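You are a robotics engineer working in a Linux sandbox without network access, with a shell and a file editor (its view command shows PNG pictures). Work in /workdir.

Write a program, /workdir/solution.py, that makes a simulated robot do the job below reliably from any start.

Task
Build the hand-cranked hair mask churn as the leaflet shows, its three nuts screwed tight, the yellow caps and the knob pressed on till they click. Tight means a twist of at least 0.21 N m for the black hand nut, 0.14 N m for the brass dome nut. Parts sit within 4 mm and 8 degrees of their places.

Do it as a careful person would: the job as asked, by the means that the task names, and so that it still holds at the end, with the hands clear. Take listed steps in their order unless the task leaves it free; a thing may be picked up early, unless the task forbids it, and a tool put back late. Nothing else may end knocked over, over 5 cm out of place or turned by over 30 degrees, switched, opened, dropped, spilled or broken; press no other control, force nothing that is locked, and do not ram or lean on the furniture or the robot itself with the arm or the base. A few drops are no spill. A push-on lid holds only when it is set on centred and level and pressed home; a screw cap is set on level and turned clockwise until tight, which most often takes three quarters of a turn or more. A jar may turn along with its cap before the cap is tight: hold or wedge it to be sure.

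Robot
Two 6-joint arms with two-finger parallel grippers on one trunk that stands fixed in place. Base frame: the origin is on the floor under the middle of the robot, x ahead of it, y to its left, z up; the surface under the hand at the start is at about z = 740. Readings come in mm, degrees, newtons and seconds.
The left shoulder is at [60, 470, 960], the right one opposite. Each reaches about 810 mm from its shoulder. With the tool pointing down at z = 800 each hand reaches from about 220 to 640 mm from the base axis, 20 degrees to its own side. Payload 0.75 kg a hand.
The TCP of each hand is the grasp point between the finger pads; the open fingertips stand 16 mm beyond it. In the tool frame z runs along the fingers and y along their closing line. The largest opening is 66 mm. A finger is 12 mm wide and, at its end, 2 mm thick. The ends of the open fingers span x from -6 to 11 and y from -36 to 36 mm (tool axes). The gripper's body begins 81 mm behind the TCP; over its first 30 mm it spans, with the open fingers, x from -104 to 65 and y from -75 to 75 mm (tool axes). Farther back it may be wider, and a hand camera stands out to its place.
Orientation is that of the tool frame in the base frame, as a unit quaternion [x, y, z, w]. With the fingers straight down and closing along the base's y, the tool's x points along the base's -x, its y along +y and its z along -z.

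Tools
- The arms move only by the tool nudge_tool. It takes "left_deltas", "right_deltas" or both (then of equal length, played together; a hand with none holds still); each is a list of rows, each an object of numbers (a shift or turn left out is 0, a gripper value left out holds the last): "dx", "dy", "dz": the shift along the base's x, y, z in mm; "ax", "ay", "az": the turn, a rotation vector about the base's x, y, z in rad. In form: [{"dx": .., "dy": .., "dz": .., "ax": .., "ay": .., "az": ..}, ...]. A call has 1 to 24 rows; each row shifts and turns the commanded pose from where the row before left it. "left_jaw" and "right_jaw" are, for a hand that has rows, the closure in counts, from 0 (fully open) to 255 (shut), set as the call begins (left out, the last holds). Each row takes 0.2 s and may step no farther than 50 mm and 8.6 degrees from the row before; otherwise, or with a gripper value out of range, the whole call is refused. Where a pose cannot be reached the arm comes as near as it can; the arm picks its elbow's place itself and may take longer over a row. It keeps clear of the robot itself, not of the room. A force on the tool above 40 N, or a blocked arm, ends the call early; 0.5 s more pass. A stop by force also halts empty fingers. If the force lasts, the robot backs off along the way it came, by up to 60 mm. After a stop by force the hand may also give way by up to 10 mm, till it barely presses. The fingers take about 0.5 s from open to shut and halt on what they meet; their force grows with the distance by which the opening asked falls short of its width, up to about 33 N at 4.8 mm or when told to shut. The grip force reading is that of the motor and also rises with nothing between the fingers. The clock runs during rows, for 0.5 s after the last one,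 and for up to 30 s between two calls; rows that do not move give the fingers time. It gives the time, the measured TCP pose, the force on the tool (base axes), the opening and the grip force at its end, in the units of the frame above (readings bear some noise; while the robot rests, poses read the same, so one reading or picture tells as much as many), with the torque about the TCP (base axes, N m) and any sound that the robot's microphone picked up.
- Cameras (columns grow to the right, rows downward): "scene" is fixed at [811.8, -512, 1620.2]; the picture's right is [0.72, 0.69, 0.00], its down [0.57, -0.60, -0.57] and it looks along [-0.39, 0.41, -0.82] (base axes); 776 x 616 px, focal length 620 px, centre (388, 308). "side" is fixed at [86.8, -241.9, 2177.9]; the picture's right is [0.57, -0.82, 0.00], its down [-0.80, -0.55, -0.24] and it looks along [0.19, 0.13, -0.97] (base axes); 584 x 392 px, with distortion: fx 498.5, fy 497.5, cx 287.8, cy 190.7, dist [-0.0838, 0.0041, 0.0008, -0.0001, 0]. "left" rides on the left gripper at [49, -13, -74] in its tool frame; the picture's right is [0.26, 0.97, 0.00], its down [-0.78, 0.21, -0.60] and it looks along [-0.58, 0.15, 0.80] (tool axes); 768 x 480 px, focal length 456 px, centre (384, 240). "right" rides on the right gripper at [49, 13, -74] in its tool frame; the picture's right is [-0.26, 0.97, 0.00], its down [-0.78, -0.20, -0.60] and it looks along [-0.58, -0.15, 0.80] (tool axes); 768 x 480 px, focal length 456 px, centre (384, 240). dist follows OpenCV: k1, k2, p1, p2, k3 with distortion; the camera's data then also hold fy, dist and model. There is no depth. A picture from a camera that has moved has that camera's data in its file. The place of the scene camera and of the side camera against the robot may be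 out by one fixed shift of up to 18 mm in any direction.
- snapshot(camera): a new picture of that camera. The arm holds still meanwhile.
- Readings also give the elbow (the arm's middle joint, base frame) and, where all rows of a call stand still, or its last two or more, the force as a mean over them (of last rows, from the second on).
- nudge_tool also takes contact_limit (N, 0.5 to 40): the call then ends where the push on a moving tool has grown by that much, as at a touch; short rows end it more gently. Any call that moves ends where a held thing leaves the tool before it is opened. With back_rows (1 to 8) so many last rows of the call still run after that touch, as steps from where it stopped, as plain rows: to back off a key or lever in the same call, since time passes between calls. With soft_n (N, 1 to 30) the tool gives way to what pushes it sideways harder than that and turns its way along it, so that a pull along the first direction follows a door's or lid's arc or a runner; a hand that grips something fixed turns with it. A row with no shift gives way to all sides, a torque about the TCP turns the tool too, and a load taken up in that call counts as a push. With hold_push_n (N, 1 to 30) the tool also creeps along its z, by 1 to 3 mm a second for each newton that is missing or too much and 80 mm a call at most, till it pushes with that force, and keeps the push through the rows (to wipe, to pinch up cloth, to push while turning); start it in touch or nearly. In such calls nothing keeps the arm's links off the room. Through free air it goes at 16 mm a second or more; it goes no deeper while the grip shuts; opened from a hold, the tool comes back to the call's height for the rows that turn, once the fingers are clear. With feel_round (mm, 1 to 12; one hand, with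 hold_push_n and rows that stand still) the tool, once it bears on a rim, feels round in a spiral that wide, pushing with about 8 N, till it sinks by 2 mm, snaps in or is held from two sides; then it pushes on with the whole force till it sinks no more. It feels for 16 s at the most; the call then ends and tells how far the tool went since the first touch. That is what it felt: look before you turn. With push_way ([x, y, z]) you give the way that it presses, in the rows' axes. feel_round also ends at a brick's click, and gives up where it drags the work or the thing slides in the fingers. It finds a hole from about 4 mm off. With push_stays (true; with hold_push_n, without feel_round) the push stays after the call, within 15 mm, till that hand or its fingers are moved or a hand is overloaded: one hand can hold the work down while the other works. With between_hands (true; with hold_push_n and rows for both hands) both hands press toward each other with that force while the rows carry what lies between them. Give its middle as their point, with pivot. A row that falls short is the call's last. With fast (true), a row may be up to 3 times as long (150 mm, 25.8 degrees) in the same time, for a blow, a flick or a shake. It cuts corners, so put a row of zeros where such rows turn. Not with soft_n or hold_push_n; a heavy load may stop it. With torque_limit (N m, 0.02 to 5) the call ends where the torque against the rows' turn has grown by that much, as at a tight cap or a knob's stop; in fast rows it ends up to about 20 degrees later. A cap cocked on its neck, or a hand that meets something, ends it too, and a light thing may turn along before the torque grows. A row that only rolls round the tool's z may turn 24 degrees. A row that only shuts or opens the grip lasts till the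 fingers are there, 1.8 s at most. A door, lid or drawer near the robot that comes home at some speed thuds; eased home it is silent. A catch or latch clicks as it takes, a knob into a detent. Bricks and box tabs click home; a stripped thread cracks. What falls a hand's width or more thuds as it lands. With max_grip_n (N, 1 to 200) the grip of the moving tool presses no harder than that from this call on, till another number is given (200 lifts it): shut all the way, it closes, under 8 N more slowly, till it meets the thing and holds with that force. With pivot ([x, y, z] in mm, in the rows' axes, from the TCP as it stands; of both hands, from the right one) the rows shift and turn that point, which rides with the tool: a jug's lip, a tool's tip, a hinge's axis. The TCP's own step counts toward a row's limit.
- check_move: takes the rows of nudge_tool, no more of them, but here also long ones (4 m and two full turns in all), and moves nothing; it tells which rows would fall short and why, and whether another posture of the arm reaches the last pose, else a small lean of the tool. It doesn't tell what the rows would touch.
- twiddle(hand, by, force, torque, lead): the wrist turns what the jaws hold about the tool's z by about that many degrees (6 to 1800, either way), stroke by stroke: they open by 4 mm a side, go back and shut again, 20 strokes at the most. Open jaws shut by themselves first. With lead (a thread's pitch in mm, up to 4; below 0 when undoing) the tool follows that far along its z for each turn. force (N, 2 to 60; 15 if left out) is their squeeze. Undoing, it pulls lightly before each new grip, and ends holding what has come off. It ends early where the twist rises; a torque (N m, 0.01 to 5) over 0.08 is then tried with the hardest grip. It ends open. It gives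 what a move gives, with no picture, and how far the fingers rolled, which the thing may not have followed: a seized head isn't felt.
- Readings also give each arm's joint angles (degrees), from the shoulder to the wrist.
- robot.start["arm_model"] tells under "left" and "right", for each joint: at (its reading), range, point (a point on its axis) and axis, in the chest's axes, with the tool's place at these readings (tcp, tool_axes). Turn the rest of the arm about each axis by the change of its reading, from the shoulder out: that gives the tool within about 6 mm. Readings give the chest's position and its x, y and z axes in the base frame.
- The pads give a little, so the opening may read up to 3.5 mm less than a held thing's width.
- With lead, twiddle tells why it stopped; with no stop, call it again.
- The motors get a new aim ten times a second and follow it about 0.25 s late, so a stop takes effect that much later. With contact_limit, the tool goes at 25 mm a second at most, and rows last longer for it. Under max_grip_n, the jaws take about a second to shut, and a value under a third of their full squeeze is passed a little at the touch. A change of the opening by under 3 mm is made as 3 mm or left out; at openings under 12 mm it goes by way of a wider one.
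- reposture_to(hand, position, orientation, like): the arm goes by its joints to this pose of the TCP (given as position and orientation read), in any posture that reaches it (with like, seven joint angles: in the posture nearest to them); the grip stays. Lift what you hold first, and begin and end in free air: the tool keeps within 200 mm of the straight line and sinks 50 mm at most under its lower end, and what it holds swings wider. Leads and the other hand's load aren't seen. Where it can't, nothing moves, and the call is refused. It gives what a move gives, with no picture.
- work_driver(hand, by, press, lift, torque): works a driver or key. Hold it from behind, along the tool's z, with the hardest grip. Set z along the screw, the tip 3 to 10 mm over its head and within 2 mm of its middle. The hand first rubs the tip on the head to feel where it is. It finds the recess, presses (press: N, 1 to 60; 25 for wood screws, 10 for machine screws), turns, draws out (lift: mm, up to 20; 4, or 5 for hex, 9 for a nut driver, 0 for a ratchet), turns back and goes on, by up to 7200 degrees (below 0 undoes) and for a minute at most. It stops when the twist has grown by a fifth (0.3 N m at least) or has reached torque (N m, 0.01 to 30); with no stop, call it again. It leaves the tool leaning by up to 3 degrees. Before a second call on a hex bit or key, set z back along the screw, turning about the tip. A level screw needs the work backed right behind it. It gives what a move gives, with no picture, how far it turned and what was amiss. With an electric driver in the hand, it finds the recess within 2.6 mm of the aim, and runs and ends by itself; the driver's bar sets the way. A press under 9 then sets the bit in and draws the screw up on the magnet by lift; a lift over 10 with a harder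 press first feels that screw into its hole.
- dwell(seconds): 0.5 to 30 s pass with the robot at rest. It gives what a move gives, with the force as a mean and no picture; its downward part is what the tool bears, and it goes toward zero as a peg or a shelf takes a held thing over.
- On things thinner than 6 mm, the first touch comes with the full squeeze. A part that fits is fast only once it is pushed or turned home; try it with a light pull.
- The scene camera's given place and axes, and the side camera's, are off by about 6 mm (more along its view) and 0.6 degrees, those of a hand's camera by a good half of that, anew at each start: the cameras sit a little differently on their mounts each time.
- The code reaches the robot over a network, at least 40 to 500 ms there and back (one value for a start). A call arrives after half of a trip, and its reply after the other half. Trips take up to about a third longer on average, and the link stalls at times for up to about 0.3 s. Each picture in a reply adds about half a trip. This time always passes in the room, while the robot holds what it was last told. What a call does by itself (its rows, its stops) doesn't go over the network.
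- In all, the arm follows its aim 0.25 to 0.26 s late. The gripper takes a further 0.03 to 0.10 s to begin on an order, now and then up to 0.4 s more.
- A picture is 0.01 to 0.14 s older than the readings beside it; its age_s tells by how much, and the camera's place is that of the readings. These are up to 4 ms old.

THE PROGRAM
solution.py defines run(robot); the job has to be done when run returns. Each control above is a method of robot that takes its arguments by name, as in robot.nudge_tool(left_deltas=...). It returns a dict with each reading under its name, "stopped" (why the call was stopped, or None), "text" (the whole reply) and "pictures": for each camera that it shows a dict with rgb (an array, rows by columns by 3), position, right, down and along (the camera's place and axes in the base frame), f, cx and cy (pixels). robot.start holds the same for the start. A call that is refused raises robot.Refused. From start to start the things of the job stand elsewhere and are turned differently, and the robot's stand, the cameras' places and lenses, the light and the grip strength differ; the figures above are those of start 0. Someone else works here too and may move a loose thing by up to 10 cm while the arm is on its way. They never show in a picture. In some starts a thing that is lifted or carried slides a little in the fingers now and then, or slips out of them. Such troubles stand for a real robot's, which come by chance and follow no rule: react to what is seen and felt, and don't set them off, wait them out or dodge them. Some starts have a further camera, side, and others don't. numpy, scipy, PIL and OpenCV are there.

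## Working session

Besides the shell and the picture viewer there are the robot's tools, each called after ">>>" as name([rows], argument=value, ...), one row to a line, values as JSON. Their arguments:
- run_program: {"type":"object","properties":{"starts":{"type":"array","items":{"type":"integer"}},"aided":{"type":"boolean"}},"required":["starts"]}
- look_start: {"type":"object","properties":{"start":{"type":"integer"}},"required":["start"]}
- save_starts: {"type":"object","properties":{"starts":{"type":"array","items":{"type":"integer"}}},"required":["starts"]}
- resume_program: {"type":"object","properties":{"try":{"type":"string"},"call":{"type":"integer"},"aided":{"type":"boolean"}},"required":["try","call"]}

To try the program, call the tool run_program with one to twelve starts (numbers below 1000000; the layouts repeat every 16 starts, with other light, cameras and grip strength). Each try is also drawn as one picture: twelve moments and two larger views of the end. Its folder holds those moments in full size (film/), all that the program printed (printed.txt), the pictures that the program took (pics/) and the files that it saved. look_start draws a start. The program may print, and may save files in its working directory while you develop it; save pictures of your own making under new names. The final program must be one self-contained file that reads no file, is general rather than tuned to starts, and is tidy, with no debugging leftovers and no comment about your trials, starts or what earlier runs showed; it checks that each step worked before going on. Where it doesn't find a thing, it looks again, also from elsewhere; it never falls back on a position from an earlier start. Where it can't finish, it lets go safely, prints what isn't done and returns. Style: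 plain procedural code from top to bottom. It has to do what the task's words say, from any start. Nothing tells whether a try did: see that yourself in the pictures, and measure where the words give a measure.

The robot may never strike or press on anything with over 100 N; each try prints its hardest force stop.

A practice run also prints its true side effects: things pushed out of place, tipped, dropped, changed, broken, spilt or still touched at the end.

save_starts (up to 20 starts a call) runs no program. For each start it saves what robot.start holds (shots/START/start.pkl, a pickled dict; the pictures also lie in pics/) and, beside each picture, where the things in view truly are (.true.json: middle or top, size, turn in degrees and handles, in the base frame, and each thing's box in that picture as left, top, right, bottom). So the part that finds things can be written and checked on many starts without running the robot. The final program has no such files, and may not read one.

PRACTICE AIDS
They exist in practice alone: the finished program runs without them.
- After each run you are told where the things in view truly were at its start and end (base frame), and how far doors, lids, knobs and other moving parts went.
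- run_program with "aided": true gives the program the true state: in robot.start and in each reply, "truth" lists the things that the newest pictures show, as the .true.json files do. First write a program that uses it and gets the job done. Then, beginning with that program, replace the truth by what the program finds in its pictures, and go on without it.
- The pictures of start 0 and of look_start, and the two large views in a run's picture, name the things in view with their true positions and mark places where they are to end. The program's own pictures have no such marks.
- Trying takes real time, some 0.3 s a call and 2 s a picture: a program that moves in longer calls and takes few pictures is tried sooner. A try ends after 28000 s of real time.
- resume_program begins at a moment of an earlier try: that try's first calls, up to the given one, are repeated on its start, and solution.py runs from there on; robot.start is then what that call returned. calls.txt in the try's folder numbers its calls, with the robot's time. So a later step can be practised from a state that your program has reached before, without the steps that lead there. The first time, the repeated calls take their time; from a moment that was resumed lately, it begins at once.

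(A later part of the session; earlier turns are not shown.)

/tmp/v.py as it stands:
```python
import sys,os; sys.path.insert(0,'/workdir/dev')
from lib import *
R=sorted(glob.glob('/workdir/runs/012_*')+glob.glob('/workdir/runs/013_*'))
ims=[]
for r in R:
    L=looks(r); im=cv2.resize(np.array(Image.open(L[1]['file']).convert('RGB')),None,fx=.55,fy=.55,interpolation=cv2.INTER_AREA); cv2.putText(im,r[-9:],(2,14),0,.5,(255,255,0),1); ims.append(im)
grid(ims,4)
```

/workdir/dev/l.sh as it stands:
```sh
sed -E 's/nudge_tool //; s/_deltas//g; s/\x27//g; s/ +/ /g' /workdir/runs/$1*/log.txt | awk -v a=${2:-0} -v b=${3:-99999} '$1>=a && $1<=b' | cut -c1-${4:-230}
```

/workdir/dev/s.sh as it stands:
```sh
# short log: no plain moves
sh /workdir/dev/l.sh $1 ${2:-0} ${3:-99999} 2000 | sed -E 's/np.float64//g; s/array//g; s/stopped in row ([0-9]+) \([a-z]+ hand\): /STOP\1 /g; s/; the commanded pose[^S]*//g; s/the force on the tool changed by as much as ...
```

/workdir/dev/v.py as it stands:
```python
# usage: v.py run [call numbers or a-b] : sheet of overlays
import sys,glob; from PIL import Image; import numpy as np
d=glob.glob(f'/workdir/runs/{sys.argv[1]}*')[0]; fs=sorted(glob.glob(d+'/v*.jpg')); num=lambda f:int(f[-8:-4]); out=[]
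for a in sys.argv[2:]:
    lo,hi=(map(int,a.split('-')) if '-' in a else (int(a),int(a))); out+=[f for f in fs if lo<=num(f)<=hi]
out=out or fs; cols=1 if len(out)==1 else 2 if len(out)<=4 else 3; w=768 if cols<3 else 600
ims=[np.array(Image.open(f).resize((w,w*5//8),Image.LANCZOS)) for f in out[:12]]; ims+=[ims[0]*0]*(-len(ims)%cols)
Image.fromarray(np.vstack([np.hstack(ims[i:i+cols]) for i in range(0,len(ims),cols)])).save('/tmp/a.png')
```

```bash
cd /workdir; cat /tmp/dry.txt; grep -E "DONE|PRINT|slid" runs/034_start0/log.txt | cut -c1-200
```

```text
0 111 {'rows': 3842, 'calls': 553, 'strokes': 6} [466,-51,90] pot:L25 [467,-39,90] bar:L20 pad:L30 pad:L-40 <<claw -4 line_up<close_in<pick<pick_>> sle:L10 sle:R10 sle:L10 bri:R15 [471,-23,100] nut:R-5 nut:L-0 nut:R-15 nut:R-0 col:R-30 bus:R25 bus:L-30 gea:R15 gea:R-35 cap:R25 cap:R30 big:R15 cra:R15 [467,-83,90] dom:R-30 dom:R-0 kno:R-100 kno:R50
1 91 {'rows': 3807, 'calls': 539, 'strokes': 12} [458,-26,90] pot:L15 <<claw -53 line_up<close_in<slide_base<slide_>> bar:L20 pad:L25 pad:L20 <<claw -2 line_up<close_in<pick<pick_>> sle:L5 sle:R10 sle:L10 [458,70,90] bri:L15 nut:R-0 nut:L-0 [454,14,90] nut:R-0 col:R15 bus:L20 bus:L10 gea:R-35 gea:R15 gea:L15 cap:R30 cap:R65 cap:R50 big:R20 cra:R20 [454,-70,90] dom:R-0 kno:R50
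2 50 {'rows': 2933, 'calls': 420, 'strokes': 16} [456,-22,90] pot:L15 bar:L20 pad:L25 pad:L20 <<claw -3 line_up<close_in<pick<pick_>> sle:L5 sle:R10 sle:L5 [456,78,90] bri:L10 nut:R10 nut:L-0 [452,14,90] nut:R-25 nut:R-0 col:R-35 bus:L20 bus:L10 gea:R30 gea:R10 gea:L15 cap:R25 cap:R35 !!Trouble: the right hand has no place to look from. cap:R35 !!Trouble: the right hand has no place to look from. cap:R35 !!Trouble: the right hand has no place to look from. cap:R35 !!Trouble: the right hand has no place to look from. cap:R35 !!Trouble: the right hand has no place to look from. cap:R35 !!Trouble: the right hand has no place to look from. GAVE UP
3 227 {'rows': 4206, 'calls': 559, 'strokes': 22} [512,40,-90] pot:L25 <<claw -56 line_up<close_in<slide_base<slide_>> [512,60,-90] bar:L20 pad:L20 <<claw -14 line_up<close_in<pick<pick_>> pad:L30 sle:L10 sle:L5 sle:R25 bri:R-25 bri:L-30 [524,-32,-100] nut:R-0 [513,60,-90] nut:L-0 col:L35 bus:L25 bus:L25 gea:R40 gea:R35 cap:R40 cap:R35 big:R20 big:L15 cra:R10 cra:L15 [509,-228,-90] dom:R-0 kno:R80 kno:R-50 !!Trouble: the right hand has no place to look from. kno:R-50 !!Trouble: the right hand has no place to look from. kno:R-50 !!Trouble: the right hand has no place to look from. kno:R-50 !!Trouble: the right hand has no place to look from. kno:R-50 !!Trouble: the right hand has no place to look from. kno:R-50 !!Trouble: the right hand has no place to look from. GAVE UP
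4 75 {'rows': 3645, 'calls': 507, 'strokes': 28} [463,-39,90] pot:L20 bar:L20 pad:L30 pad:L20 <<claw -4 line_up<close_in<pick<pick_>> sle:L5 sle:R10 sle:L10 bri:R20 <<claw -4 line_up<close_in<pick<pick_>> nut:R-0 nut:L-0 !!Trouble: the left hand has no clear way. nut:R-0 col:R10 bus:L30 bus:L-45 <<claw -10 line_up<close_in<pick<pick_>> gea:R15 gea:R-30 cap:R20 cap:R-110 cap:R50 big:R15 cra:R10 [459,-75,90] dom:R-0 kno:R-110 kno:R50
5 57 {'rows': 3791, 'calls': 522, 'strokes': 34} [462,-24,90] pot:L20 bar:L20 pad:L30 pad:L20 <<claw -8 travel<close_in<pick<pick_>> sle:L5 sle:R10 sle:L10 bri:L35 nut:R5 nut:L-0 nut:R-25 nut:R-0 col:R10 bus:L30 bus:L-30 <<claw -6 line_up<close_in<pick<pick_>> gea:R15 gea:R10 gea:L20 cap:R20 cap:R30 big:R15 [457,72,90] cra:R25 [457,-72,90] dom:R-0 kno:R50
6 64 {'rows': 3594, 'calls': 491, 'strokes': 40} [461,-29,90] pot:L20 bar:L20 pad:L30 pad:L50 sle:L5 sle:R10 sle:L10 bri:L35 nut:R-0 nut:L-0 nut:R-0 col:R30 bus:L30 bus:L15 gea:R15 gea:R20 cap:R20 cap:R30 big:R15 cra:R10 [457,-73,90] dom:R45 dom:R-0 kno:R50
7 124 {'rows': 3898, 'calls': 550, 'strokes': 46} [508,-40,90] pot:L30 [508,20,90] bar:L20 pad:L25 pad:L20 sle:L10 sle:R15 sle:L10 bri:R35 nut:R-0 nut:L-0 [504,-45,90] nut:R-30 nut:R-0 col:R25 bus:R35 bus:L30 gea:R15 gea:R-30 cap:R25 cap:R35 big:R15 big:R20 cra:R20 [504,-133,90] dom:R-0 kno:R75 kno:R50
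8 98 {'rows': 3654, 'calls': 525, 'strokes': 52} [463,-49,90] pot:L25 bar:L-25 pad:R30 pad:L25 sle:L5 sle:R10 sle:L15 bri:R15 [468,-22,100] nut:R-5 nut:L-0 nut:R-0 col:R15 bus:R25 bus:L20 gea:R15 gea:R-30 cap:R25 cap:R30 big:R10 big:R15 cra:R15 [460,-78,90] dom:R-0 kno:R80 kno:R50 <<claw -10 line_up<close_in<pick<pick_>>
9 35 {'rows': 3202, 'calls': 462, 'strokes': 58} [424,-39,90] pot:L15 bar:L20 pad:L25 pad:L15 sle:L-0 sle:R-0 <<claw -5 line_up<close_in<pick<pick_>> sle:L5 bri:R30 nut:R-15 nut:L-0 <<claw -6 line_up<close_in<pick<pick_>> nut:R-0 col:R40 bus:L20 bus:L15 gea:R10 gea:R15 cap:R15 cap:R20 big:R10 cra:R10 dom:R-0 kno:R50
10 56 {'rows': 3491, 'calls': 491, 'strokes': 64} [463,-39,90] pot:L20 bar:L20 pad:L30 pad:L20 <<claw -3 line_up<close_in<pick<pick_>> sle:L5 sle:R10 sle:L10 bri:L30 nut:R-0 nut:L-0 nut:R-30 nut:R-0 col:R-25 bus:L30 bus:L20 gea:R15 gea:R20 cap:R20 cap:R30 big:R15 cra:R10 [459,-75,90] dom:R-0 kno:R-50
11 62 {'rows': 3680, 'calls': 528, 'strokes': 70} [482,-42,90] pot:L25 [466,54,100] bar:L15 pad:L15 pad:L5 sle:L35 sle:L-0 bri:L15 nut:R-0 nut:L-0 [453,14,90] nut:R-25 nut:R-0 <<claw -9 line_up<close_in<pick<pick_>> col:R15 bus:L20 bus:L10 gea:R30 gea:R15 gea:L15 cap:R25 cap:R35 big:R20 cra:R20 [453,-69,90] dom:R-0 kno:R50
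13 103 {'rows': 4109, 'calls': 558, 'strokes': 76} [463,42,-90] pot:L15 bar:L20 pad:L20 pad:L20 sle:L5 sle:L-0 sle:R15 [463,70,-90] bri:R15 bri:L10 [460,6,-90] nut:R-0 nut:R-15 nut:L-0 col:R35 bus:L-35 bus:R-40 <<claw -2 line_up<close_in<pick<pick_>> gea:R25 gea:R20 cap:R25 cap:R15 big:R10 big:L20 cra:R35 [456,70,-90] dom:R-0 dom:L-0 <<hands 90 travel<slide_base<slide_<bring_within_reach>> <<hands 123 travel<close_in<slide_base<slide_>> <<hands 126 line_up<close_in<slide_base<slide_>> <<hands 129 go<nudge<close_in<slide_base>> kno:R50
14 66 {'rows': 3609, 'calls': 494, 'strokes': 82} [463,-40,90] pot:L20 bar:L20 pad:L30 pad:L20 sle:L5 sle:R10 sle:L10 bri:R30 nut:R-0 nut:L-0 !!Trouble: the left hand has no clear way. nut:R-0 col:R10 bus:R30 bus:L25 gea:R15 gea:R20 cap:R20 cap:R30 big:R15 cra:R10 [463,-80,90] dom:R-0 kno:R-90 kno:R50
15 62 {'rows': 3424, 'calls': 486, 'strokes': 88} [458,-26,90] pot:L15 bar:L-15 pad:L25 pad:L20 sle:L5 sle:R10 sle:L5 bri:L25 nut:R5 nut:L-0 nut:R-0 col:R15 bus:L25 bus:L-100 bus:L50 gea:R15 gea:R20 cap:R20 cap:R30 big:R15 cra:R20 [450,-66,90] dom:R-0 kno:R35
69 slid [498.4 -90.9 747.8] [466.4 -50.9 747.8] [466.  -53.9 747.9] 597 579
95 DONE 0 pot t=250 08:06
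122 slid [466.2 -52.5 747.9] [466.2 -40.5 747.9] [464.9 -39.3 747.7] 586 588
132 PRINT Trouble: the bar has slipped out of the left hand.
188 DONE 1 bar t=483 08:11
215 DONE 2 paddle t=545 08:13
238 slid [465.5 -39.4 747.7] [ 465.5 -131.4  747.7] [ 463.7 -130.9  747.7] 615 531
271 DONE 3 paddle t=694 08:17
325 DONE 4 sleeve t=812 08:19
363 DONE 5 sleeve t=895 08:21
386 slid [ 463.2 -129.9  747.9] [463.2 -29.9 747.9] [461.7 -28.6 746.4] 577 592
462 DONE 6 bridge t=1118 08:28
465 PRINT Trouble: the nut is not where it was.
597 DONE 7 nut t=1438 08:38
715 DONE 8 nut t=1712 08:47
753 DONE 9 collar t=1798 08:50
784 DONE 10 bush t=1863 08:52
849 DONE 11 bush t=2011 08:56
879 DONE 12 gear t=2085 08:58
907 DONE 13 gear t=2151 09:00
937 DONE 14 cap t=2223 09:02
963 DONE 15 cap t=2289 09:04
993 DONE 16 big gear t=2350 09:06
1018 DONE 17 crank t=2406 09:08
1044 slid [461.  -29.2 747.4] [469.  -85.2 747.4] [465.2 -87.4 747.2] 619 558
1167 DONE 18 dome nut t=2743 09:22
1241 PRINT Trouble: the knob does not go into its place.
1323 PRINT Trouble: the knob does not go into its place.
1397 PRINT Trouble: the knob does not go into its place.
1486 PRINT Trouble: the knob does not go into its place.
1570 PRINT Trouble: the knob does not go into its place.
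1647 PRINT Trouble: the knob does not go into its place.
1647 PRINT Giving up, since the knob does not go into its place. Not built on: knob.
```

```bash
cd /workdir; sh dev/l.sh 034_start3 46 145 230
```

```text
47 {right: 21} t=96 r p=[ 287.6 -396.9 1041.5] F=[4.1 2. 1.4] w=66.0 g=0.0 
47 {mat: 0.0, bridge: 0.7, base: 0.68, sleeve: 0.89, sleeve 2: 0.87, pot: 0.78, big gear: 0.77, bar: 0.65, dome nut: 0.88, knob: 0.87, gear: 0.85, cap: 0.83, gear 2: 0.82, nut: 0.76, cap 2: 0.74, bush: 0.73, nut 2: 0.72, bush 2: 0
48 {left: 24, left_jaw: 0} t=131 l p=[500.9 171.8 878.6] F=[-5.3 3.6 0.5] w=66.0 g=0.0 
49 {left: 4, left_jaw: 0} t=133 l p=[513.6 141. 842.1] F=[-6.5 4.4 0.6] w=66.0 g=0.1 
50 churn True (np.float64(0.72), 713) [-0.2 1. -0.4] [0.1 0.1 0. ] z -0.4
51 {left: 4, left_jaw: 178} t=134 l p=[523.3 120. 827.2] F=[-6.5 5.6 0.7] w=19.8 g=0.1 
52 {left: 7} t=136 l p=[520. 121.5 810.4] F=[-7.8 5.3 0.5] w=19.8 g=0.0 
53 {left: 8} t=139 l p=[524. 118.3 816.6] F=[ 1.3 -1.1 1.6] w=19.8 g=0.0 
54 {left: 7} t=141 l p=[524.9 118.4 815.2] F=[ 1. -1.4 2. ] w=19.8 g=0.0 
55 {left: 7} t=143 l p=[524.1 119.2 816.5] F=[-1.2 0.6 0.8] w=19.8 g=0.0 
56 {left: 3} t=144 l p=[524.1 120.1 805.5] F=[ 0.5 -1.2 1.6] w=19.8 g=0.1 
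57 {right: 24, right_jaw: 0} t=149 r p=[ 554. -157. 891.3] F=[-5. -3.3 0.8] w=66.0 g=0.2 
58 {right: 7, right_jaw: 0} t=151 r p=[584.2 -96.8 823.8] F=[-4.6 -3.2 2.8] w=66.0 g=0.0 
59 churn True (np.float64(0.71), 303) [-1. -2. 0.] [-0.2 -0.2 0.2] z -0.3
60 {right: 6, right_jaw: 178} t=153 r p=[609.2 -78.9 828. ] F=[-7.8 -4.2 0.6] w=20.4 g=0.1 
61 {right: 7} t=155 r p=[609.6 -77.8 815.2] F=[-1.8 -0.7 1.9] w=20.4 g=0.0 
62 {right: 3} t=156 r p=[608.9 -77.9 806.9] F=[0.8 0.3 2. ] w=20.4 g=0.1 
63 {left: 1, right: 1, max_grip_n: 200, left_jaw: 255, right_jaw: 255} t=158 l p=[522.3 120.9 802.2] F=[-2.2 0.9 3.1] w=7.6 g=33.2 r p=[608.9 -77.9 806.7] F=[-0.9 -0.5 2.8] w=7.6 g=33.1 
64 {left: 3, right: 3} t=159 l p=[519.7 122.5 802.8] F=[ 4.9 -3.8 -12. ] w=7.6 g=32.9 r p=[604.3 -77.1 807.1] F=[ 4.8 3.5 -9.8] w=7.6 g=33.4 
65 {left: 3, right: 3} t=160 l p=[521.7 121.1 808.8] F=[ -0.3 -0.6 -11. ] w=7.6 g=32.9 r p=[607.8 -77.6 812.9] F=[-0.3 0.5 -9.3] w=7.6 g=32.7 
66 {left: 24, right: 24} t=165 l p=[512.9 142.6 807.6] F=[-5.8 3. -7.6] w=7.6 g=33.0 r p=[538.7 -73.9 806.5] F=[ 6.3 6.7 -9.6] w=7.6 g=33.0 
67 {left: 8, right: 8} t=167 l p=[514.5 144.7 807.5] F=[-5.4 3.4 -7.6] w=7.6 g=33.3 r p=[512.4 -73.6 806.2] F=[ 8. 7.5 -10.6] w=7.6 g=32.7 
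68 {left: 3, right: 3} t=169 l p=[516.1 146.5 807.7] F=[ 2.3 -0.6 -11.9] w=7.6 g=32.7 r p=[512.1 -71.7 810.4] F=[ 0.9 0.5 -11.4] w=7.6 g=33.4 
69 {left: 3, right: 3} t=170 l p=[515.5 147.3 803.4] F=[-3.3 2.5 3.7] w=7.8 g=33.0 r p=[510. -70.8 805.5] F=[-9.7 -8.7 4.5] w=7.6 g=32.5 
70 {left: 1, left_jaw: 155} t=171 l p=[515.1 146.6 802.6] F=[-3.8 2.1 2.4] w=25.8 g=0.1 
71 {right: 1, right_jaw: 155} t=172 r p=[510.3 -71. 805.8] F=[1.7 1.3 0.1] w=25.6 g=0.0 
72 {left: 2} t=174 l p=[516.3 145.8 831.3] F=[ 1.8 -0.8 -3.7] w=25.8 g=0.1 
73 {left: 3, left_jaw: 0} t=175 l p=[520.1 159. 853.3] F=[ 3.9 -2. -3.8] w=65.8 g=0.1 
74 churn True (np.float64(0.69), 712) [1.5 1.3 0.1] [ 0.2 0.1 -0.3] z -0.3
75 {right: 5, right_jaw: 0} t=177 r p=[476.8 -79.1 826.2] F=[ 5.7 6.6 -3.1] w=65.6 g=0.0 
76 churn True (np.float64(0.67), 309) [-1.2 -1.5 0.1] [-0.1 -0.1 0.2] z -0.2
76 slid [568. 23. 748.] [516. 39. 748.] [514. 39. 747.8] 620 622
76 plan pot [514. 39.] 1.0 [(left, np.float64(1.0), tilt, 25, array([513.7, 14. , 765.8]))]
77 {right: 24} t=182 r p=[ 382.1 -347.8 1007.1] F=[4.9 2.4 0.1] w=65.6 g=0.1 
78 {right: 10} t=185 r p=[ 287.1 -398.5 1042.2] F=[4.1 0.9 1.2] w=65.6 g=0.0 
79 {left: 19, left_jaw: 0} t=190 l p=[529.7 277.9 846.6] F=[ 0.6 -0.5 2.4] w=65.8 g=0.0 
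80 part pot True 0.84 [-0.5 1.4 0.5] [ 0.1 -0.1 -0. ] at [-194.6 84.9 0.7] tool [-66. 51.2 97.9]
81 {left: 14, left_jaw: 185} t=193 l p=[565.8 191.6 830.3] F=[ 1.2 -0.6 1.7] w=18.0 g=0.1 
82 {left: 7} t=195 l p=[566.4 192.5 816.2] F=[-1.1 0.8 2. ] w=18.0 g=0.0 
83 {left: 3} t=196 l p=[566.4 193. 808.9] F=[ 0.5 -0.2 1.4] w=18.0 g=0.0 
84 {left: 1, max_grip_n: 200, left_jaw: 255} t=197 l p=[566.4 193.1 808. ] F=[-4.9 1.9 3.2] w=3.2 g=32.8 
85 {left: 6} t=199 l p=[565. 194. 842.4] F=[-0.1 0.3 -5.4] w=2.8 g=32.9 
86 {left: 20} t=204 l p=[490.9 118.9 922. ] F=[-3.1 0.1 23.4] w=3.6 g=33.0 
87 grip False (np.float64(0.21), 66) [0. 0. 0.] [0. 0. 0.]
87 churn True (np.float64(0.74), 366) [ 1.2 1. -0.8] [0. 0. 0.1] z -1.0
88 {left: 10} t=207 l p=[486. 130. 989.3] F=[ 0.5 -0.7 -5.5] w=3.4 g=33.0 
89 {left: 12} t=210 l p=[466.8 -8. 853.4] F=[-6.7 6.9 -1.3] w=3.4 g=33.5 
90 {left: 11} t=213 l p=[468.1 -9.8 836.5] F=[-1.5 2.1 -0.1] w=3.2 g=33.0 
90 hover 13 [ 0. 0.1 11.9]
91 grip False (np.float64(0.23), 67) [0. 0. 0.] [0. 0. 0.]
91 PRINT Trouble: it is unclear how the pot lies in the fingers.
92 {left: 2} t=215 l p=[469.5 -9.3 861.3] F=[ 0.8 -1.7 -5.7] w=3.2 g=32.7 
93 {left: 24} t=221 l p=[427.9 195.8 955. ] F=[ 5.9 -5.4 -2.9] w=3.2 g=32.7 
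94 {left: 16} t=224 l p=[436.2 220.6 836.7] F=[ 0.1 -0.8 0.9] w=3.2 g=32.9 
95 grip True (np.float64(0.67), 25) [ 5.6 2.9 -12. ] [-1. 16.7 4.9]
96 {left: 19} t=229 l p=[436.4 215.5 814. ] F=[-4.7 2.3 4.2] w=3.2 g=32.8 
97 {left: 11} t=232 l p=[436.5 216.9 813.8] F=[-5.3 4. 7. ] w=3.2 g=32.5 
98 {left: 11} t=235 l p=[435.2 218. 813.5] F=[-5.8 2.3 9.1] w=3.2 g=33.0 
99 {left: 11} t=238 l p=[436.9 217.3 813.1] F=[-4.1 1.5 9. ] w=3.2 g=32.6 
100 {left: 11} t=241 l p=[435. 219.3 813.2] F=[-5.5 2.5 12.8] w=3.2 g=33.1 
101 {left: 11} t=243 l p=[435. 218.9 813.3] F=[-7.2 2.8 10.8] w=3.2 g=33.0 
101 hover 9 [ 0.7 1.3 10.5]
102 {left: 4} t=245 l p=[437.5 218.1 811.4] F=[-8.2 4.2 21.2] w=3.6 g=32.7 
102 lower -1 False [ 2.1 -2.4 9.3] [-8.2 4.2 21.2]
103 {left: 1} t=246 l p=[438.4 217.8 811.5] F=[-2.8 0.8 10.9] w=3.6 g=32.7 
104 {left: 1} t=246 l p=[438.4 218. 811.5] F=[-0.9 -0.2 6.9] w=3.6 g=33.2 
105 {left: 1} t=247 l p=[438.5 218.3 811.6] F=[-1.4 -1.1 7. ] w=3.6 g=33.0 
106 {left: 1} t=248 l p=[438.6 219.3 811.8] F=[ 1.3 -1.3 5.4] w=3.4 g=32.9 
107 {left: 1, left_jaw: 185} t=249 l p=[439.5 222. 810.8] F=[ 1.7 -2.4 -0.8] w=18.4 g=0.1 
108 {left: 6} t=251 l p=[437.8 223.6 888.8] F=[-0.4 -0.1 -4. ] w=18.4 g=0.1 
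109 {left: 24} t=256 l p=[ 340.4 387.7 1009. ] F=[ 4.7 -2.5 -0.2] w=18.4 g=0.0 
110 {left: 9} t=258 l p=[ 287.8 402.2 1040.1] F=[ 4.2 -1.1 1.9] w=18.4 g=0.1 
110 plan pot [515.2 40. ] 1.9 [(left, np.float64(1.9), tilt, 25, array([515., 15., 765.]))]
111 {left: 24, left_jaw: 0} t=264 l p=[351.2 273. 885.6] F=[ 0.6 -0.1 3.4] w=66.0 g=0.0 
112 {left: 6, left_jaw: 0} t=266 l p=[336.9 234.9 850.7] F=[ 0.2 -1.8 2.6] w=66.0 g=0.0 
113 part pot True 0.82 [ 1.2 -2.1 -0.1] [-0.2 0.3 0. ] at [-222.1 -100.4 0.8] tool [-49.7 69.7 102.1]
114 {left: 11, left_jaw: 185} t=269 l p=[429.7 214.5 829.2] F=[ 0.5 -1. 2.6] w=18.4 g=0.0 
115 {left: 7} t=271 l p=[430.6 214. 817.7] F=[ 0. -1.6 2.9] w=18.4 g=0.0 
116 {left: 3} t=272 l p=[430. 214.6 807.6] F=[-0.3 0.2 1.8] w=18.4 g=0.1 
117 {left: 1, max_grip_n: 200, left_jaw: 255} t=273 l p=[430.2 214.7 807.2] F=[0.3 0.3 5. ] w=2.2 g=32.8 
118 {left: 6} t=275 l p=[430.2 214.8 843.9] F=[ 0.7 -1. -5.9] w=2.2 g=33.0 
119 {left: 8} t=278 l p=[429.8 215. 944.3] F=[ 0.8 -0.5 -6.3] w=2.2 g=33.4 
120 {left: 24} t=283 l p=[490.9 132.4 958.5] F=[ 0. -0.6 0.4] w=2.2 g=32.5 
121 {left: 8} t=285 l p=[495.2 119.2 920.4] F=[-3.4 0.5 25.4] w=3.2 g=33.1 
122 grip False (np.float64(0.33), 36) [0. 0. 0.] [0. 0. 0.]
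122 churn True (np.float64(0.74), 380) [0.1 0.1 0.5] [-0. 0. -0.1] z -0.5
123 {left: 6} t=288 l p=[488.9 132.3 960.6] F=[ 1.6 -0.3 -6.2] w=2.8 g=33.0 
124 {left: 14} t=291 l p=[465.7 -10.3 855.1] F=[ 0.9 -1.7 -0.2] w=2.8 g=32.8 
125 {left: 11} t=294 l p=[469.4 -9.3 837.7] F=[-0.1 0.7 0.3] w=2.8 g=32.9 
126 {left: 12} t=297 l p=[467.9 -8.9 837.4] F=[ 0.9 -0.8 0.2] w=2.8 g=32.8 
127 {left: 12} t=300 l p=[467.7 -10.5 837.5] F=[ 1.1 -0.8 0.6] w=2.8 g=32.7 
128 {left: 12} t=303 l p=[468.3 -9.9 836.2] F=[ 0.9 0. -0.1] w=2.8 g=33.3 
128 hover 13 [ 0.3 -0.2 11.4]
129 grip True (np.float64(0.83), 26) [ 8.6 0.9 -12.1] [-0.4 17.4 2. ]
129 churn True (np.float64(0.65), 70) [-0.3 0.3 -0.3] [ 0. 0. -0.] z -0.8
130 {left: 24} t=309 l p=[467.5 -6.8 833.5] F=[-1.1 1.3 -0.6] w=2.8 g=33.2 
131 {left: 1} t=310 l p=[467.4 -6.7 833.2] F=[ 0.1 0. -0.7] w=2.8 g=33.1 
132 {left: 12} t=313 l p=[466.7 -9.3 833.9] F=[-1. -0.4 0.2] w=2.8 g=33.5 
133 {left: 12} t=316 l p=[467.5 -8.2 834.3] F=[ 0.1 -1.2 0.4] w=2.8 g=33.2 
134 {left: 12} t=319 l p=[466.8 -8.3 833.3] F=[-0.7 0.9 -0.8] w=2.8 g=33.0 
134 hover 13 [ 0. 0.1 13.7]
135 grip True (np.float64(0.82), 25) [ 0. -0. -0.] [-0. -0. -0.]
135 churn True (np.float64(0.61), 47) [ 0. -0.1 0.2] [-0. 0. 0.] z -0.6
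135 aimed pot left [-0.1 0.2 13.5] mine [24.8 -0.1 66.5] yaw 90.3 tilt 0.1 true [23. -1.6 64. ] yaw -179.0 tilt 9 z [ 18. 111.] | host | cam [ -36.1 -102.4 73.2]
136 {left: 4} t=320 l p=[467.3 -9.5 828.6] F=[-0.6 1.5 5.2] w=2.8 g=33.1 
137 {left: 4} t=322 l p=[467.9 -10.6 828. ] F=[-2.9 1.6 8. ] w=2.8 g=32.9 
137 lower 0.5 False [ 1.9 -3.2 8.8] [-2.9 1.6 8. ]
138 {left: 2} t=323 l p=[466.9 -9. 834.1] F=[ 1.7 -0.8 -6.1] w=2.8 g=33.6 
139 {left: 2} t=324 l p=[468.5 -9.3 861. ] F=[ 0.6 -0.5 -6.4] w=2.8 g=33.4 
140 {left: 24} t=330 l p=[461.8 86.6 913.3] F=[-3.9 2. 5.8] w=5.2 g=32.9 stopped in row 24 (left hand): the force on the tool passed its limit at 43 N (the readings are from after the stop); the commanded pose is now the measured 
140 PRINT Trouble: the left hand was stopped on its way.
141 {left: 4} t=331 l p=[460. 88.8 929.6] F=[ 0. -0.8 -6.8] w=3.6 g=32.7 
142 {left: 24} t=337 l p=[364.6 239.1 876.7] F=[-0.2 -0.7 0.9] w=2.8 g=32.7 
143 {left: 10} t=339 l p=[366.7 238.7 831.1] F=[1.4 0.2 0.1] w=2.8 g=32.9 
144 grip True (np.float64(0.76), 25) [-0. -0.2 0.1] [ 0. -0. -0.1]
145 {left: 13} t=343 l p=[364.1 238.7 813.2] F=[-3.1 0.6 0.4] w=2.8 g=33.1 
```

```bash
cd /workdir; sh dev/s.sh 034_start0 1150 1245 230 | cut -c1-230 | head -90; python3 dev/v.py 034_start0 1165-1215
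```

```text
1150 {right: 19, torque_limit: 0.12} t=2712 r p=[ 460.6 -135.6 927.3] F=[-1.3 -1.2 2. ] w=23.5 g=12.2 
1150 roll 299.2 [ 0. 0.1 -0. 0. 0.2] M [-0.1, 0.11, 0.06] tilt 0.2 True
1152 roll -299.7 [-0.1 0.1 -0. -0.1 0. ] M [0.05, -0.18, 0.0] tilt 0.2 True
1153 churn True ((0.66), 413) [-0.2 0.1 0.3] [ 0. -0. 0.] z -0.4
1153 part dome nut True 0.94 [-0.1 0.1 -0.3] [-0. 0. 0.2] at [-44.5 -0.6 161.9] tool [ 1. 1. 16.3]
1158 {right: 1, max_grip_n: 12, right_jaw: 255} t=2728 r p=[ 460.8 -135.2 930.3] F=[-1.9 -1.1 4.2] w=23.6 g=9.6 
1159 {right: 19, torque_limit: 0.12} t=2731 r p=[ 460.9 -135.6 928.5] F=[3.9 3.5 2.7] w=23.2 g=8.9 STOP6 the torque grew by the amount asked
1159 roll 60.4 [-0.1 0.1 0.3 0. -0.3] M [-0.04, 0.06, -0.03] tilt 0.1 False
1161 roll -60.7 [-0.1 0.1 -0.8 0.6 0.9] M [0.02, -0.14, 0.04] tilt 0.5 True
1162 churn True ((0.65), 429) [ 0. -0.4 -0.2] [-0.1 0. -0. ] z -0.6
1162 part dome nut True 0.97 [-0. -0.2 -0.1] [ 0. -0. -0.] at [-44.5 -0.5 162. ] tool [ 0.1 -1.4 20.8]
1163 {right: 1, max_grip_n: 200, right_jaw: 255} t=2737 r p=[ 460.4 -135.2 931.5] F=[-3.2 -2.7 0.5] w=23.0 g=32.9 
1164 {right: 24, torque_limit: 0.22} t=2740 r p=[ 460.4 -135.1 931.5] F=[3.2 2.8 2.7] w=23.0 g=32.9 STOP6 the torque grew by the amount asked
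1164 roll 5.2 [ 0.1 0. -0. -0.1 0. ] M [-0.09, 0.06, -0.05] tilt 0.4 False
1167 churn True ((0.65), 893) [-0.7 0.9 0.3] [0. 0.2 0.2] z -0.3
1167 part dome nut True 0.99 [ 0.4 -0. -0.3] [ 0.1 -0. -0. ] at [-45. -0.4 161.7] tool [-5. 15.4 49.9]
1167 part crank True 0.84 [ 0.3 -0.8 -1.2] [ 0.6 4. -0.5] at [-45.7 -0.8 150.7] tool [-18.1 4. 60. ]
1167 verify dome nut 0.99 mine [-45. -0. 170.5] yaw 146.8 tilt 0.0
1167 DONE 18 dome nut t=2743 09:22
1167 plan knob [465.3 -86.8] 7.3 [(right, (7.3), tilt, 50, ([ 420.8, -132. , 906.8]))]
1167 plan knob [465.3 -26.8] 7.1 [(right, (7.1), tilt, 50, ([420.3, -71.8, 906.7]))]
1171 part knob True 0.75 [3. 2.4 0.5] [-1.7 -2.9 0.1] at [-382. 28.8 11.1] tool [-23.1 36.5 26.1]
1175 {right: 1, max_grip_n: 200, right_jaw: 255} t=2774 r p=[ 418.3 -461.9 768.3] F=[-1.5 0.4 2. ] w=20.9 g=33.2 
1181 grip True ((0.72), 85) [-0.6 -0.3 -0. ] [-0. 0.1 0.1]
1181 churn True ((0.66), 109) [-0.9 1.1 0.2] [ 0.1 -0. -0.2] z -0.1
1181 part crank True 0.64 [ 1.1 -0.4 -0.1] [ 0.1 -1.2 3.3] at [-46.1 -1.9 150.7] tool [ 21.3 -50.9 41.9]
1185 hover 25 [-0.6 -0.2 24.8]
1186 grip True ((0.75), 85) [-0.2 0.1 0.4] [-0. -0.3 0. ]
1186 churn True ((0.6), 131) [-0.2 -0.3 0. ] [-0. 0. -0.] z -0.1
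1186 aimed knob right [-0. -0.2 24.7] mine [-48.3 46.5 197.2] yaw -87.4 tilt 4.2 | host mine [-47. 18. 162.3] yaw 92.8 tilt 3.9 true [-44.7 19.8 163. ] yaw -91.0 tilt 3 z [148. 177.] | cam [70.8 62.8 34.9]
1188 lower 11 False [ 0.7 1.1 17.4] [-3. 1. 9.5]
1192 grip True ((0.72), 86) [ 0.1 -0.1 -0.1] [-0. 0.1 0.2]
1192 churn True ((0.68), 111) [ 0.1 -0.1 -0.5] [-0. -0. -0.] z -0.6
1192 part crank True 0.63 [ 0.1 -1. -0.2] [-0.3 0.7 -2.3] at [-47.1 -2. 150.5] tool [ 26.9 -49.4 40.7]
1196 hover 25 [ 0.1 0.2 26.1]
1197 grip True ((0.75), 85) [-0.1 0.1 0.2] [ 0. -0.3 -0.2]
1197 churn True ((0.69), 111) [ 0. 0.1 -0.7] [0. 0. 0.] z -1.3
1197 aimed knob right [ 0.4 -0.1 26.7] mine [-46.9 45.4 199.6] yaw -89.4 tilt 3.2 | host mine [-47.1 17.8 162.4] yaw 90.5 tilt 3.2 true [-44.7 19.8 162. ] yaw -92.0 tilt 3 z [148. 177.] | cam [73.2 59.6 35.8]
1199 lower 11 False [-0.3 -0.1 18.3] [-2.5 0.5 10.6]
1203 grip True ((0.69), 85) [ 0. -0. -0.] [-0. -0.1 0.1]
1203 churn True ((0.69), 99) [0.1 0.3 1.1] [-0. -0. 0.] z -0.2
1203 part crank True 0.63 [ 0.1 -0.1 -0.2] [-0.1 -0.1 -0.5] at [-47.2 -2.1 150.3] tool [ 24.1 -47.9 39.6]
1208 hover 25 [ 0.2 -0.1 25.1]
1209 grip True ((0.75), 85) [-0. 0.1 0. ] [ 0. -0. -0.2]
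1209 churn True ((0.71), 112) [-0.3 0. -0.9] [ 0. 0. -0.] z -1.1
1209 aimed knob right [ 0.6 -0.1 26. ] mine [-46.5 43.9 198.7] yaw -89.8 tilt 3.4 | host mine [-47. 17.7 162.1] yaw 90.0 tilt 3.4 true [-44.7 19.8 162. ] yaw -93.0 tilt 3 z [148. 177.] | cam [73.7 59.1 35.6]
1211 lower 11 False [ 1.9 0.8 18.4] [-3.7 -4.6 8.6]
1215 grip True ((0.76), 85) [ 0.2 -0. -0.3] [-0. -0. 0.1]
1215 churn True ((0.71), 100) [0.1 0.3 1. ] [-0. -0. 0.] z -0.1
1215 part crank True 0.66 [ 0. -0. -0.1] [ 0. -0.2 0. ] at [-47.2 -2.1 150.2] tool [ 26.6 -49.7 40. ]
1217 hover 25 [-0.9 0.1 23.7]
1218 grip True ((0.76), 85) [-0.2 0. 0.2] [ 0. 0.1 -0.1]
1218 churn True ((0.58), 139) [ 0.1 -0.4 0.2] [-0. -0. -0.] z 0.1
1218 aimed knob right [-0.7 0.3 23.5] mine [-46.3 47.6 195.7] yaw -89.9 tilt 3.4 | host mine [-47.1 17.7 162. ] yaw 90.0 tilt 3.6 true [-44.7 19.8 162. ] yaw -93.0 tilt 3 z [148. 177.] | cam [73.7 59.1 35.7]
1220 lower 11 False [-1.6 0.9 17.4] [0. 2.9 9.4]
1223 grip True ((0.74), 86) [ 0.3 -0.1 -0.4] [-0. 0.4 0.1]
1223 churn True ((0.69), 103) [ 0.2 0.2 -0.6] [ 0. -0. 0.] z -0.5
1223 part crank True 0.66 [ 0. -0. 0.1] [ 0.2 0.4 -0.1] at [-47.2 -2.1 150.3] tool [ 25.4 -49.3 41.1]
1225 hover 25 [ 0.6 -0.3 22.3]
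1226 grip True ((0.76), 85) [-0.2 0.2 0.3] [ 0. -0.1 0. ]
1226 churn True ((0.66), 126) [-0. -0. -0.7] [-0. 0. 0.] z -1.2
1227 hover 25 [-0. 0.6 27.5]
1228 grip True ((0.75), 85) [-0. -0. 0.1] [ 0. -0.2 -0. ]
1228 churn True ((0.7), 110) [ 0. -0.2 -0.1] [ 0. 0. -0.] z -1.3
1228 aimed knob right [ 0. 0.7 27.5] mine [-44.8 45.8 200.2] yaw -90.0 tilt 3.6 | host mine [-47.1 17.6 162.2] yaw 89.9 tilt 3.2 true [-44.7 19.8 162. ] yaw -93.0 tilt 3 z [148. 177.] | cam [73.6 59.2 35.5]
1230 lower 11 False [ 0.1 1.4 18.6] [-1.4 0.1 9.2]
1234 grip True ((0.75), 86) [1.3 0. 0.4] [-0. -0.2 0.1]
1234 churn True ((0.74), 98) [-0.1 0.3 1.3] [-0. -0. 0.] z 0.0
1234 part crank True 0.66 [ 0.1 -0. -0.2] [ 0.1 -0.1 -0.1] at [-47.2 -2.2 150.1] tool [ 24.8 -47.5 39.1]
1237 hover 25 [ 0.1 0.3 26.1]
1238 grip True ((0.75), 87) [-0.2 0. 0.3] [ 0. 0. -0.]
1238 churn True ((0.71), 101) [-0.2 0.1 -0.9] [-0. 0. 0.] z -0.9
1238 aimed knob right [ 0.6 -0. 27. ] mine [-47.9 45.2 199.4] yaw -90.0 tilt 3.5 | host mine [-47.1 17.6 162. ] yaw 89.8 tilt 3.3 true [-44.7 19.8 162. ] yaw -93.0 tilt 3 z [148. 177.] | cam [73.2 59.1 37.5]
1240 lower 11 False [ 0.8 -0.9 18. ] [-5.2 -3.7 11.6]
1241 PRINT Trouble: the knob does not go into its place.
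1245 grip True ((0.75), 86) [-0.1 -0. 0.1] [-0. -0.1 0.2]
```

View /tmp/a.png

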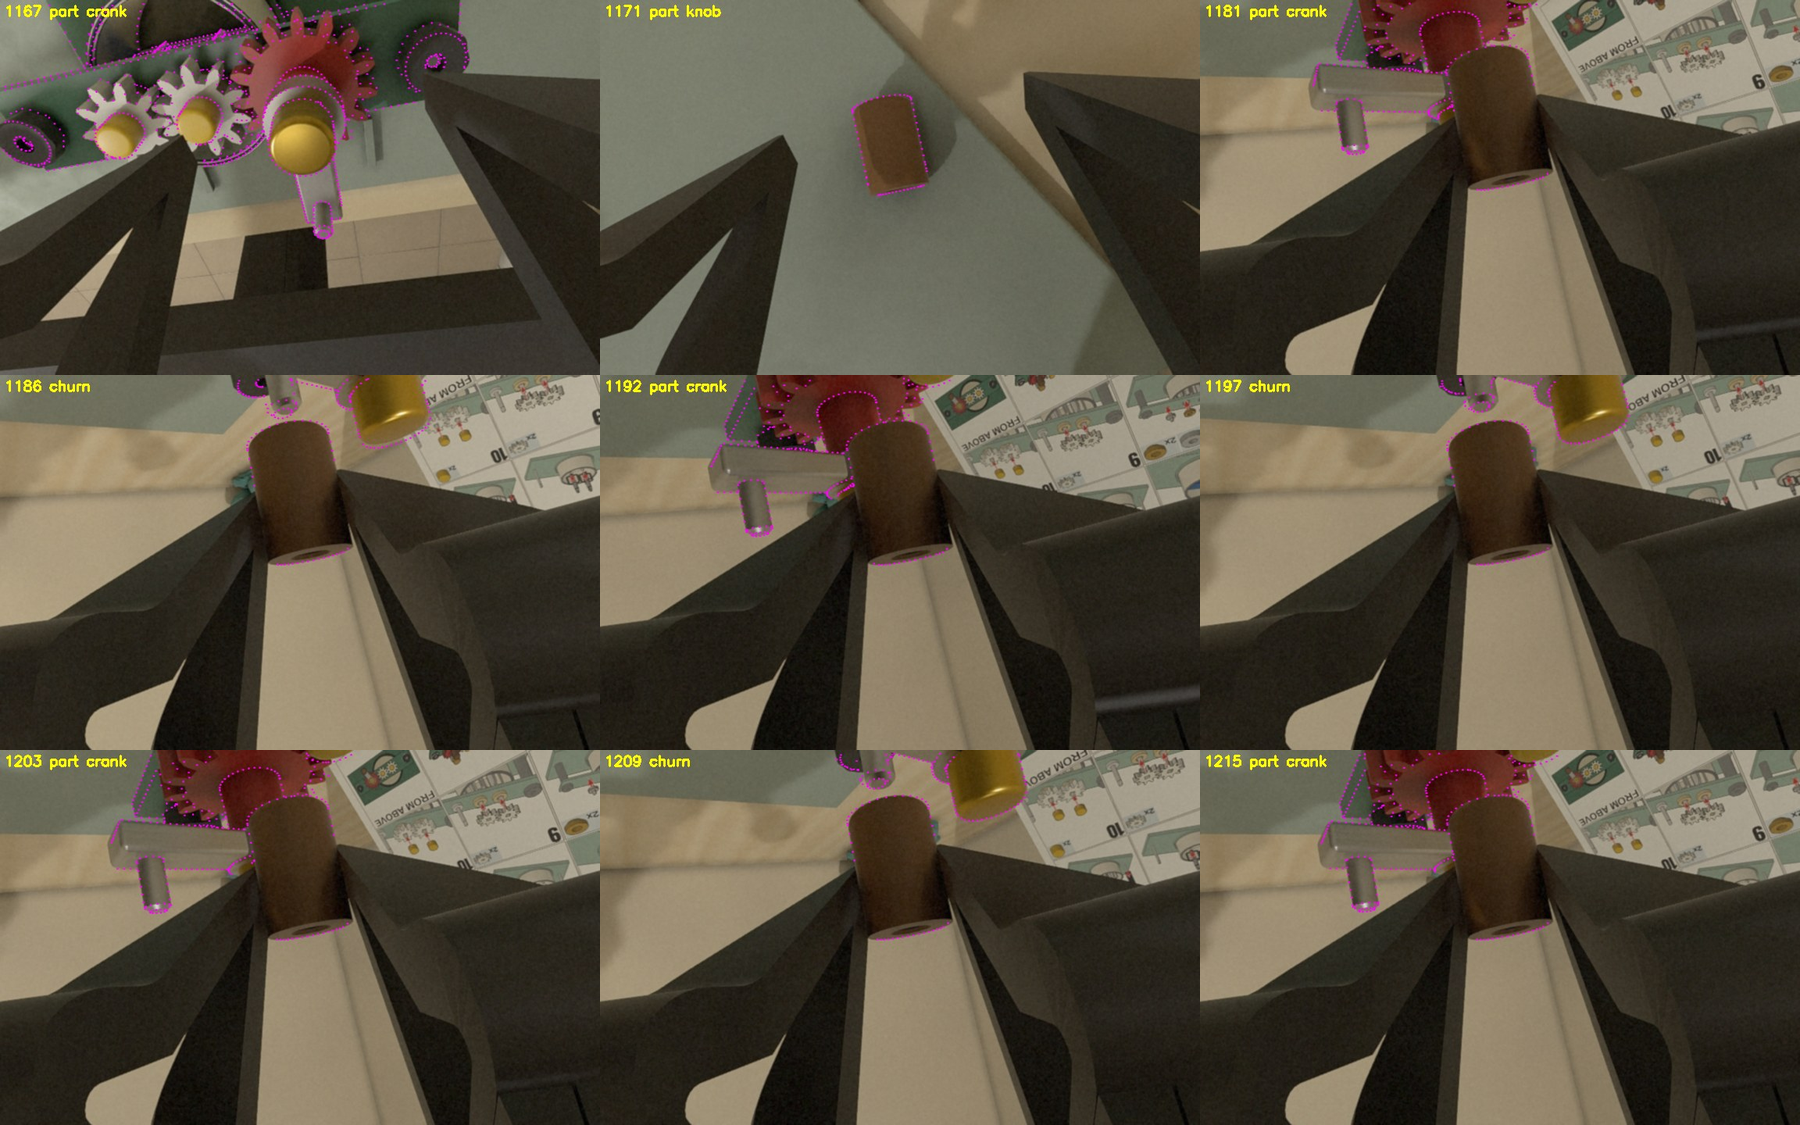

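```bash
cd /workdir; ls; wc -l src/*.py; cat build.py; cat dev/b.sh; ls dev | head -100
```

```text
build.py
dev
pics
runs
shots
solution.py
src
start0
   96 src/s1_geometry.py
  117 src/s2_shapes.py
  195 src/s3_pictures.py
  259 src/s4_arms.py
   46 src/s5_survey.py
  242 src/s6_finding.py
  252 src/s7_planning.py
  286 src/s8_handling.py
  101 src/s9_building.py
  298 src/sa_steps.py
   34 src/sb_main.py
 1926 total
# usage: build.py [experiment file]  -> solution.py ; always writes dev/churn.py (library only)
import sys,glob
src='\n\n'.join(open(f).read() for f in sorted(glob.glob('/workdir/src/s*.py')))
open('/workdir/dev/churn.py','w').write(src)
if len(sys.argv)>1:
    extra=''.join('\n\n'+open(f).read() for f in sys.argv[1:] if f!='final')
    open('/workdir/solution.py','w').write(src+extra)
#!/bin/sh
# usage: dev/b.sh main.py  -> dev build
cd /workdir && python3 build.py dev/hook.py dev/hook1.py dev/hook2.py "$@" && python3 -c "import solution; print('ok', solution.run)"
__pycache__
b.sh
cal1.py
cal2.py
camu.py
churn.py
d_base.py
d_bridge.py
d_nut.py
d_nut2.py
d_small.py
dims.py
ed.py
ex.py
fing.py
hook.py
hook1.py
hook2.py
kin.py
l.sh
lib.py
models.py
old_trim.txt
plot.py
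r.sh
s.sh
sheet.py
shs.py
src_031
src_033
src_034
t_cal.py
t_col.py
t_dry.py
t_find.py
t_k.py
t_map.py
t_mat.py
t_meas.py
t_plan.py
t_plan2.py
t_reg.py
t_rep.py
t_sag.py
t_servo.py
t_tmp.py
v.py
vis.py
x10.py
x11.py
x12.py
x13.py
x14.py
x15.py
x16.py
x17.py
x20.py
x21.py
x22.py
x23.py
x24.py
x25.py
x26.py
x27.py
xlib.py
xput.py
```

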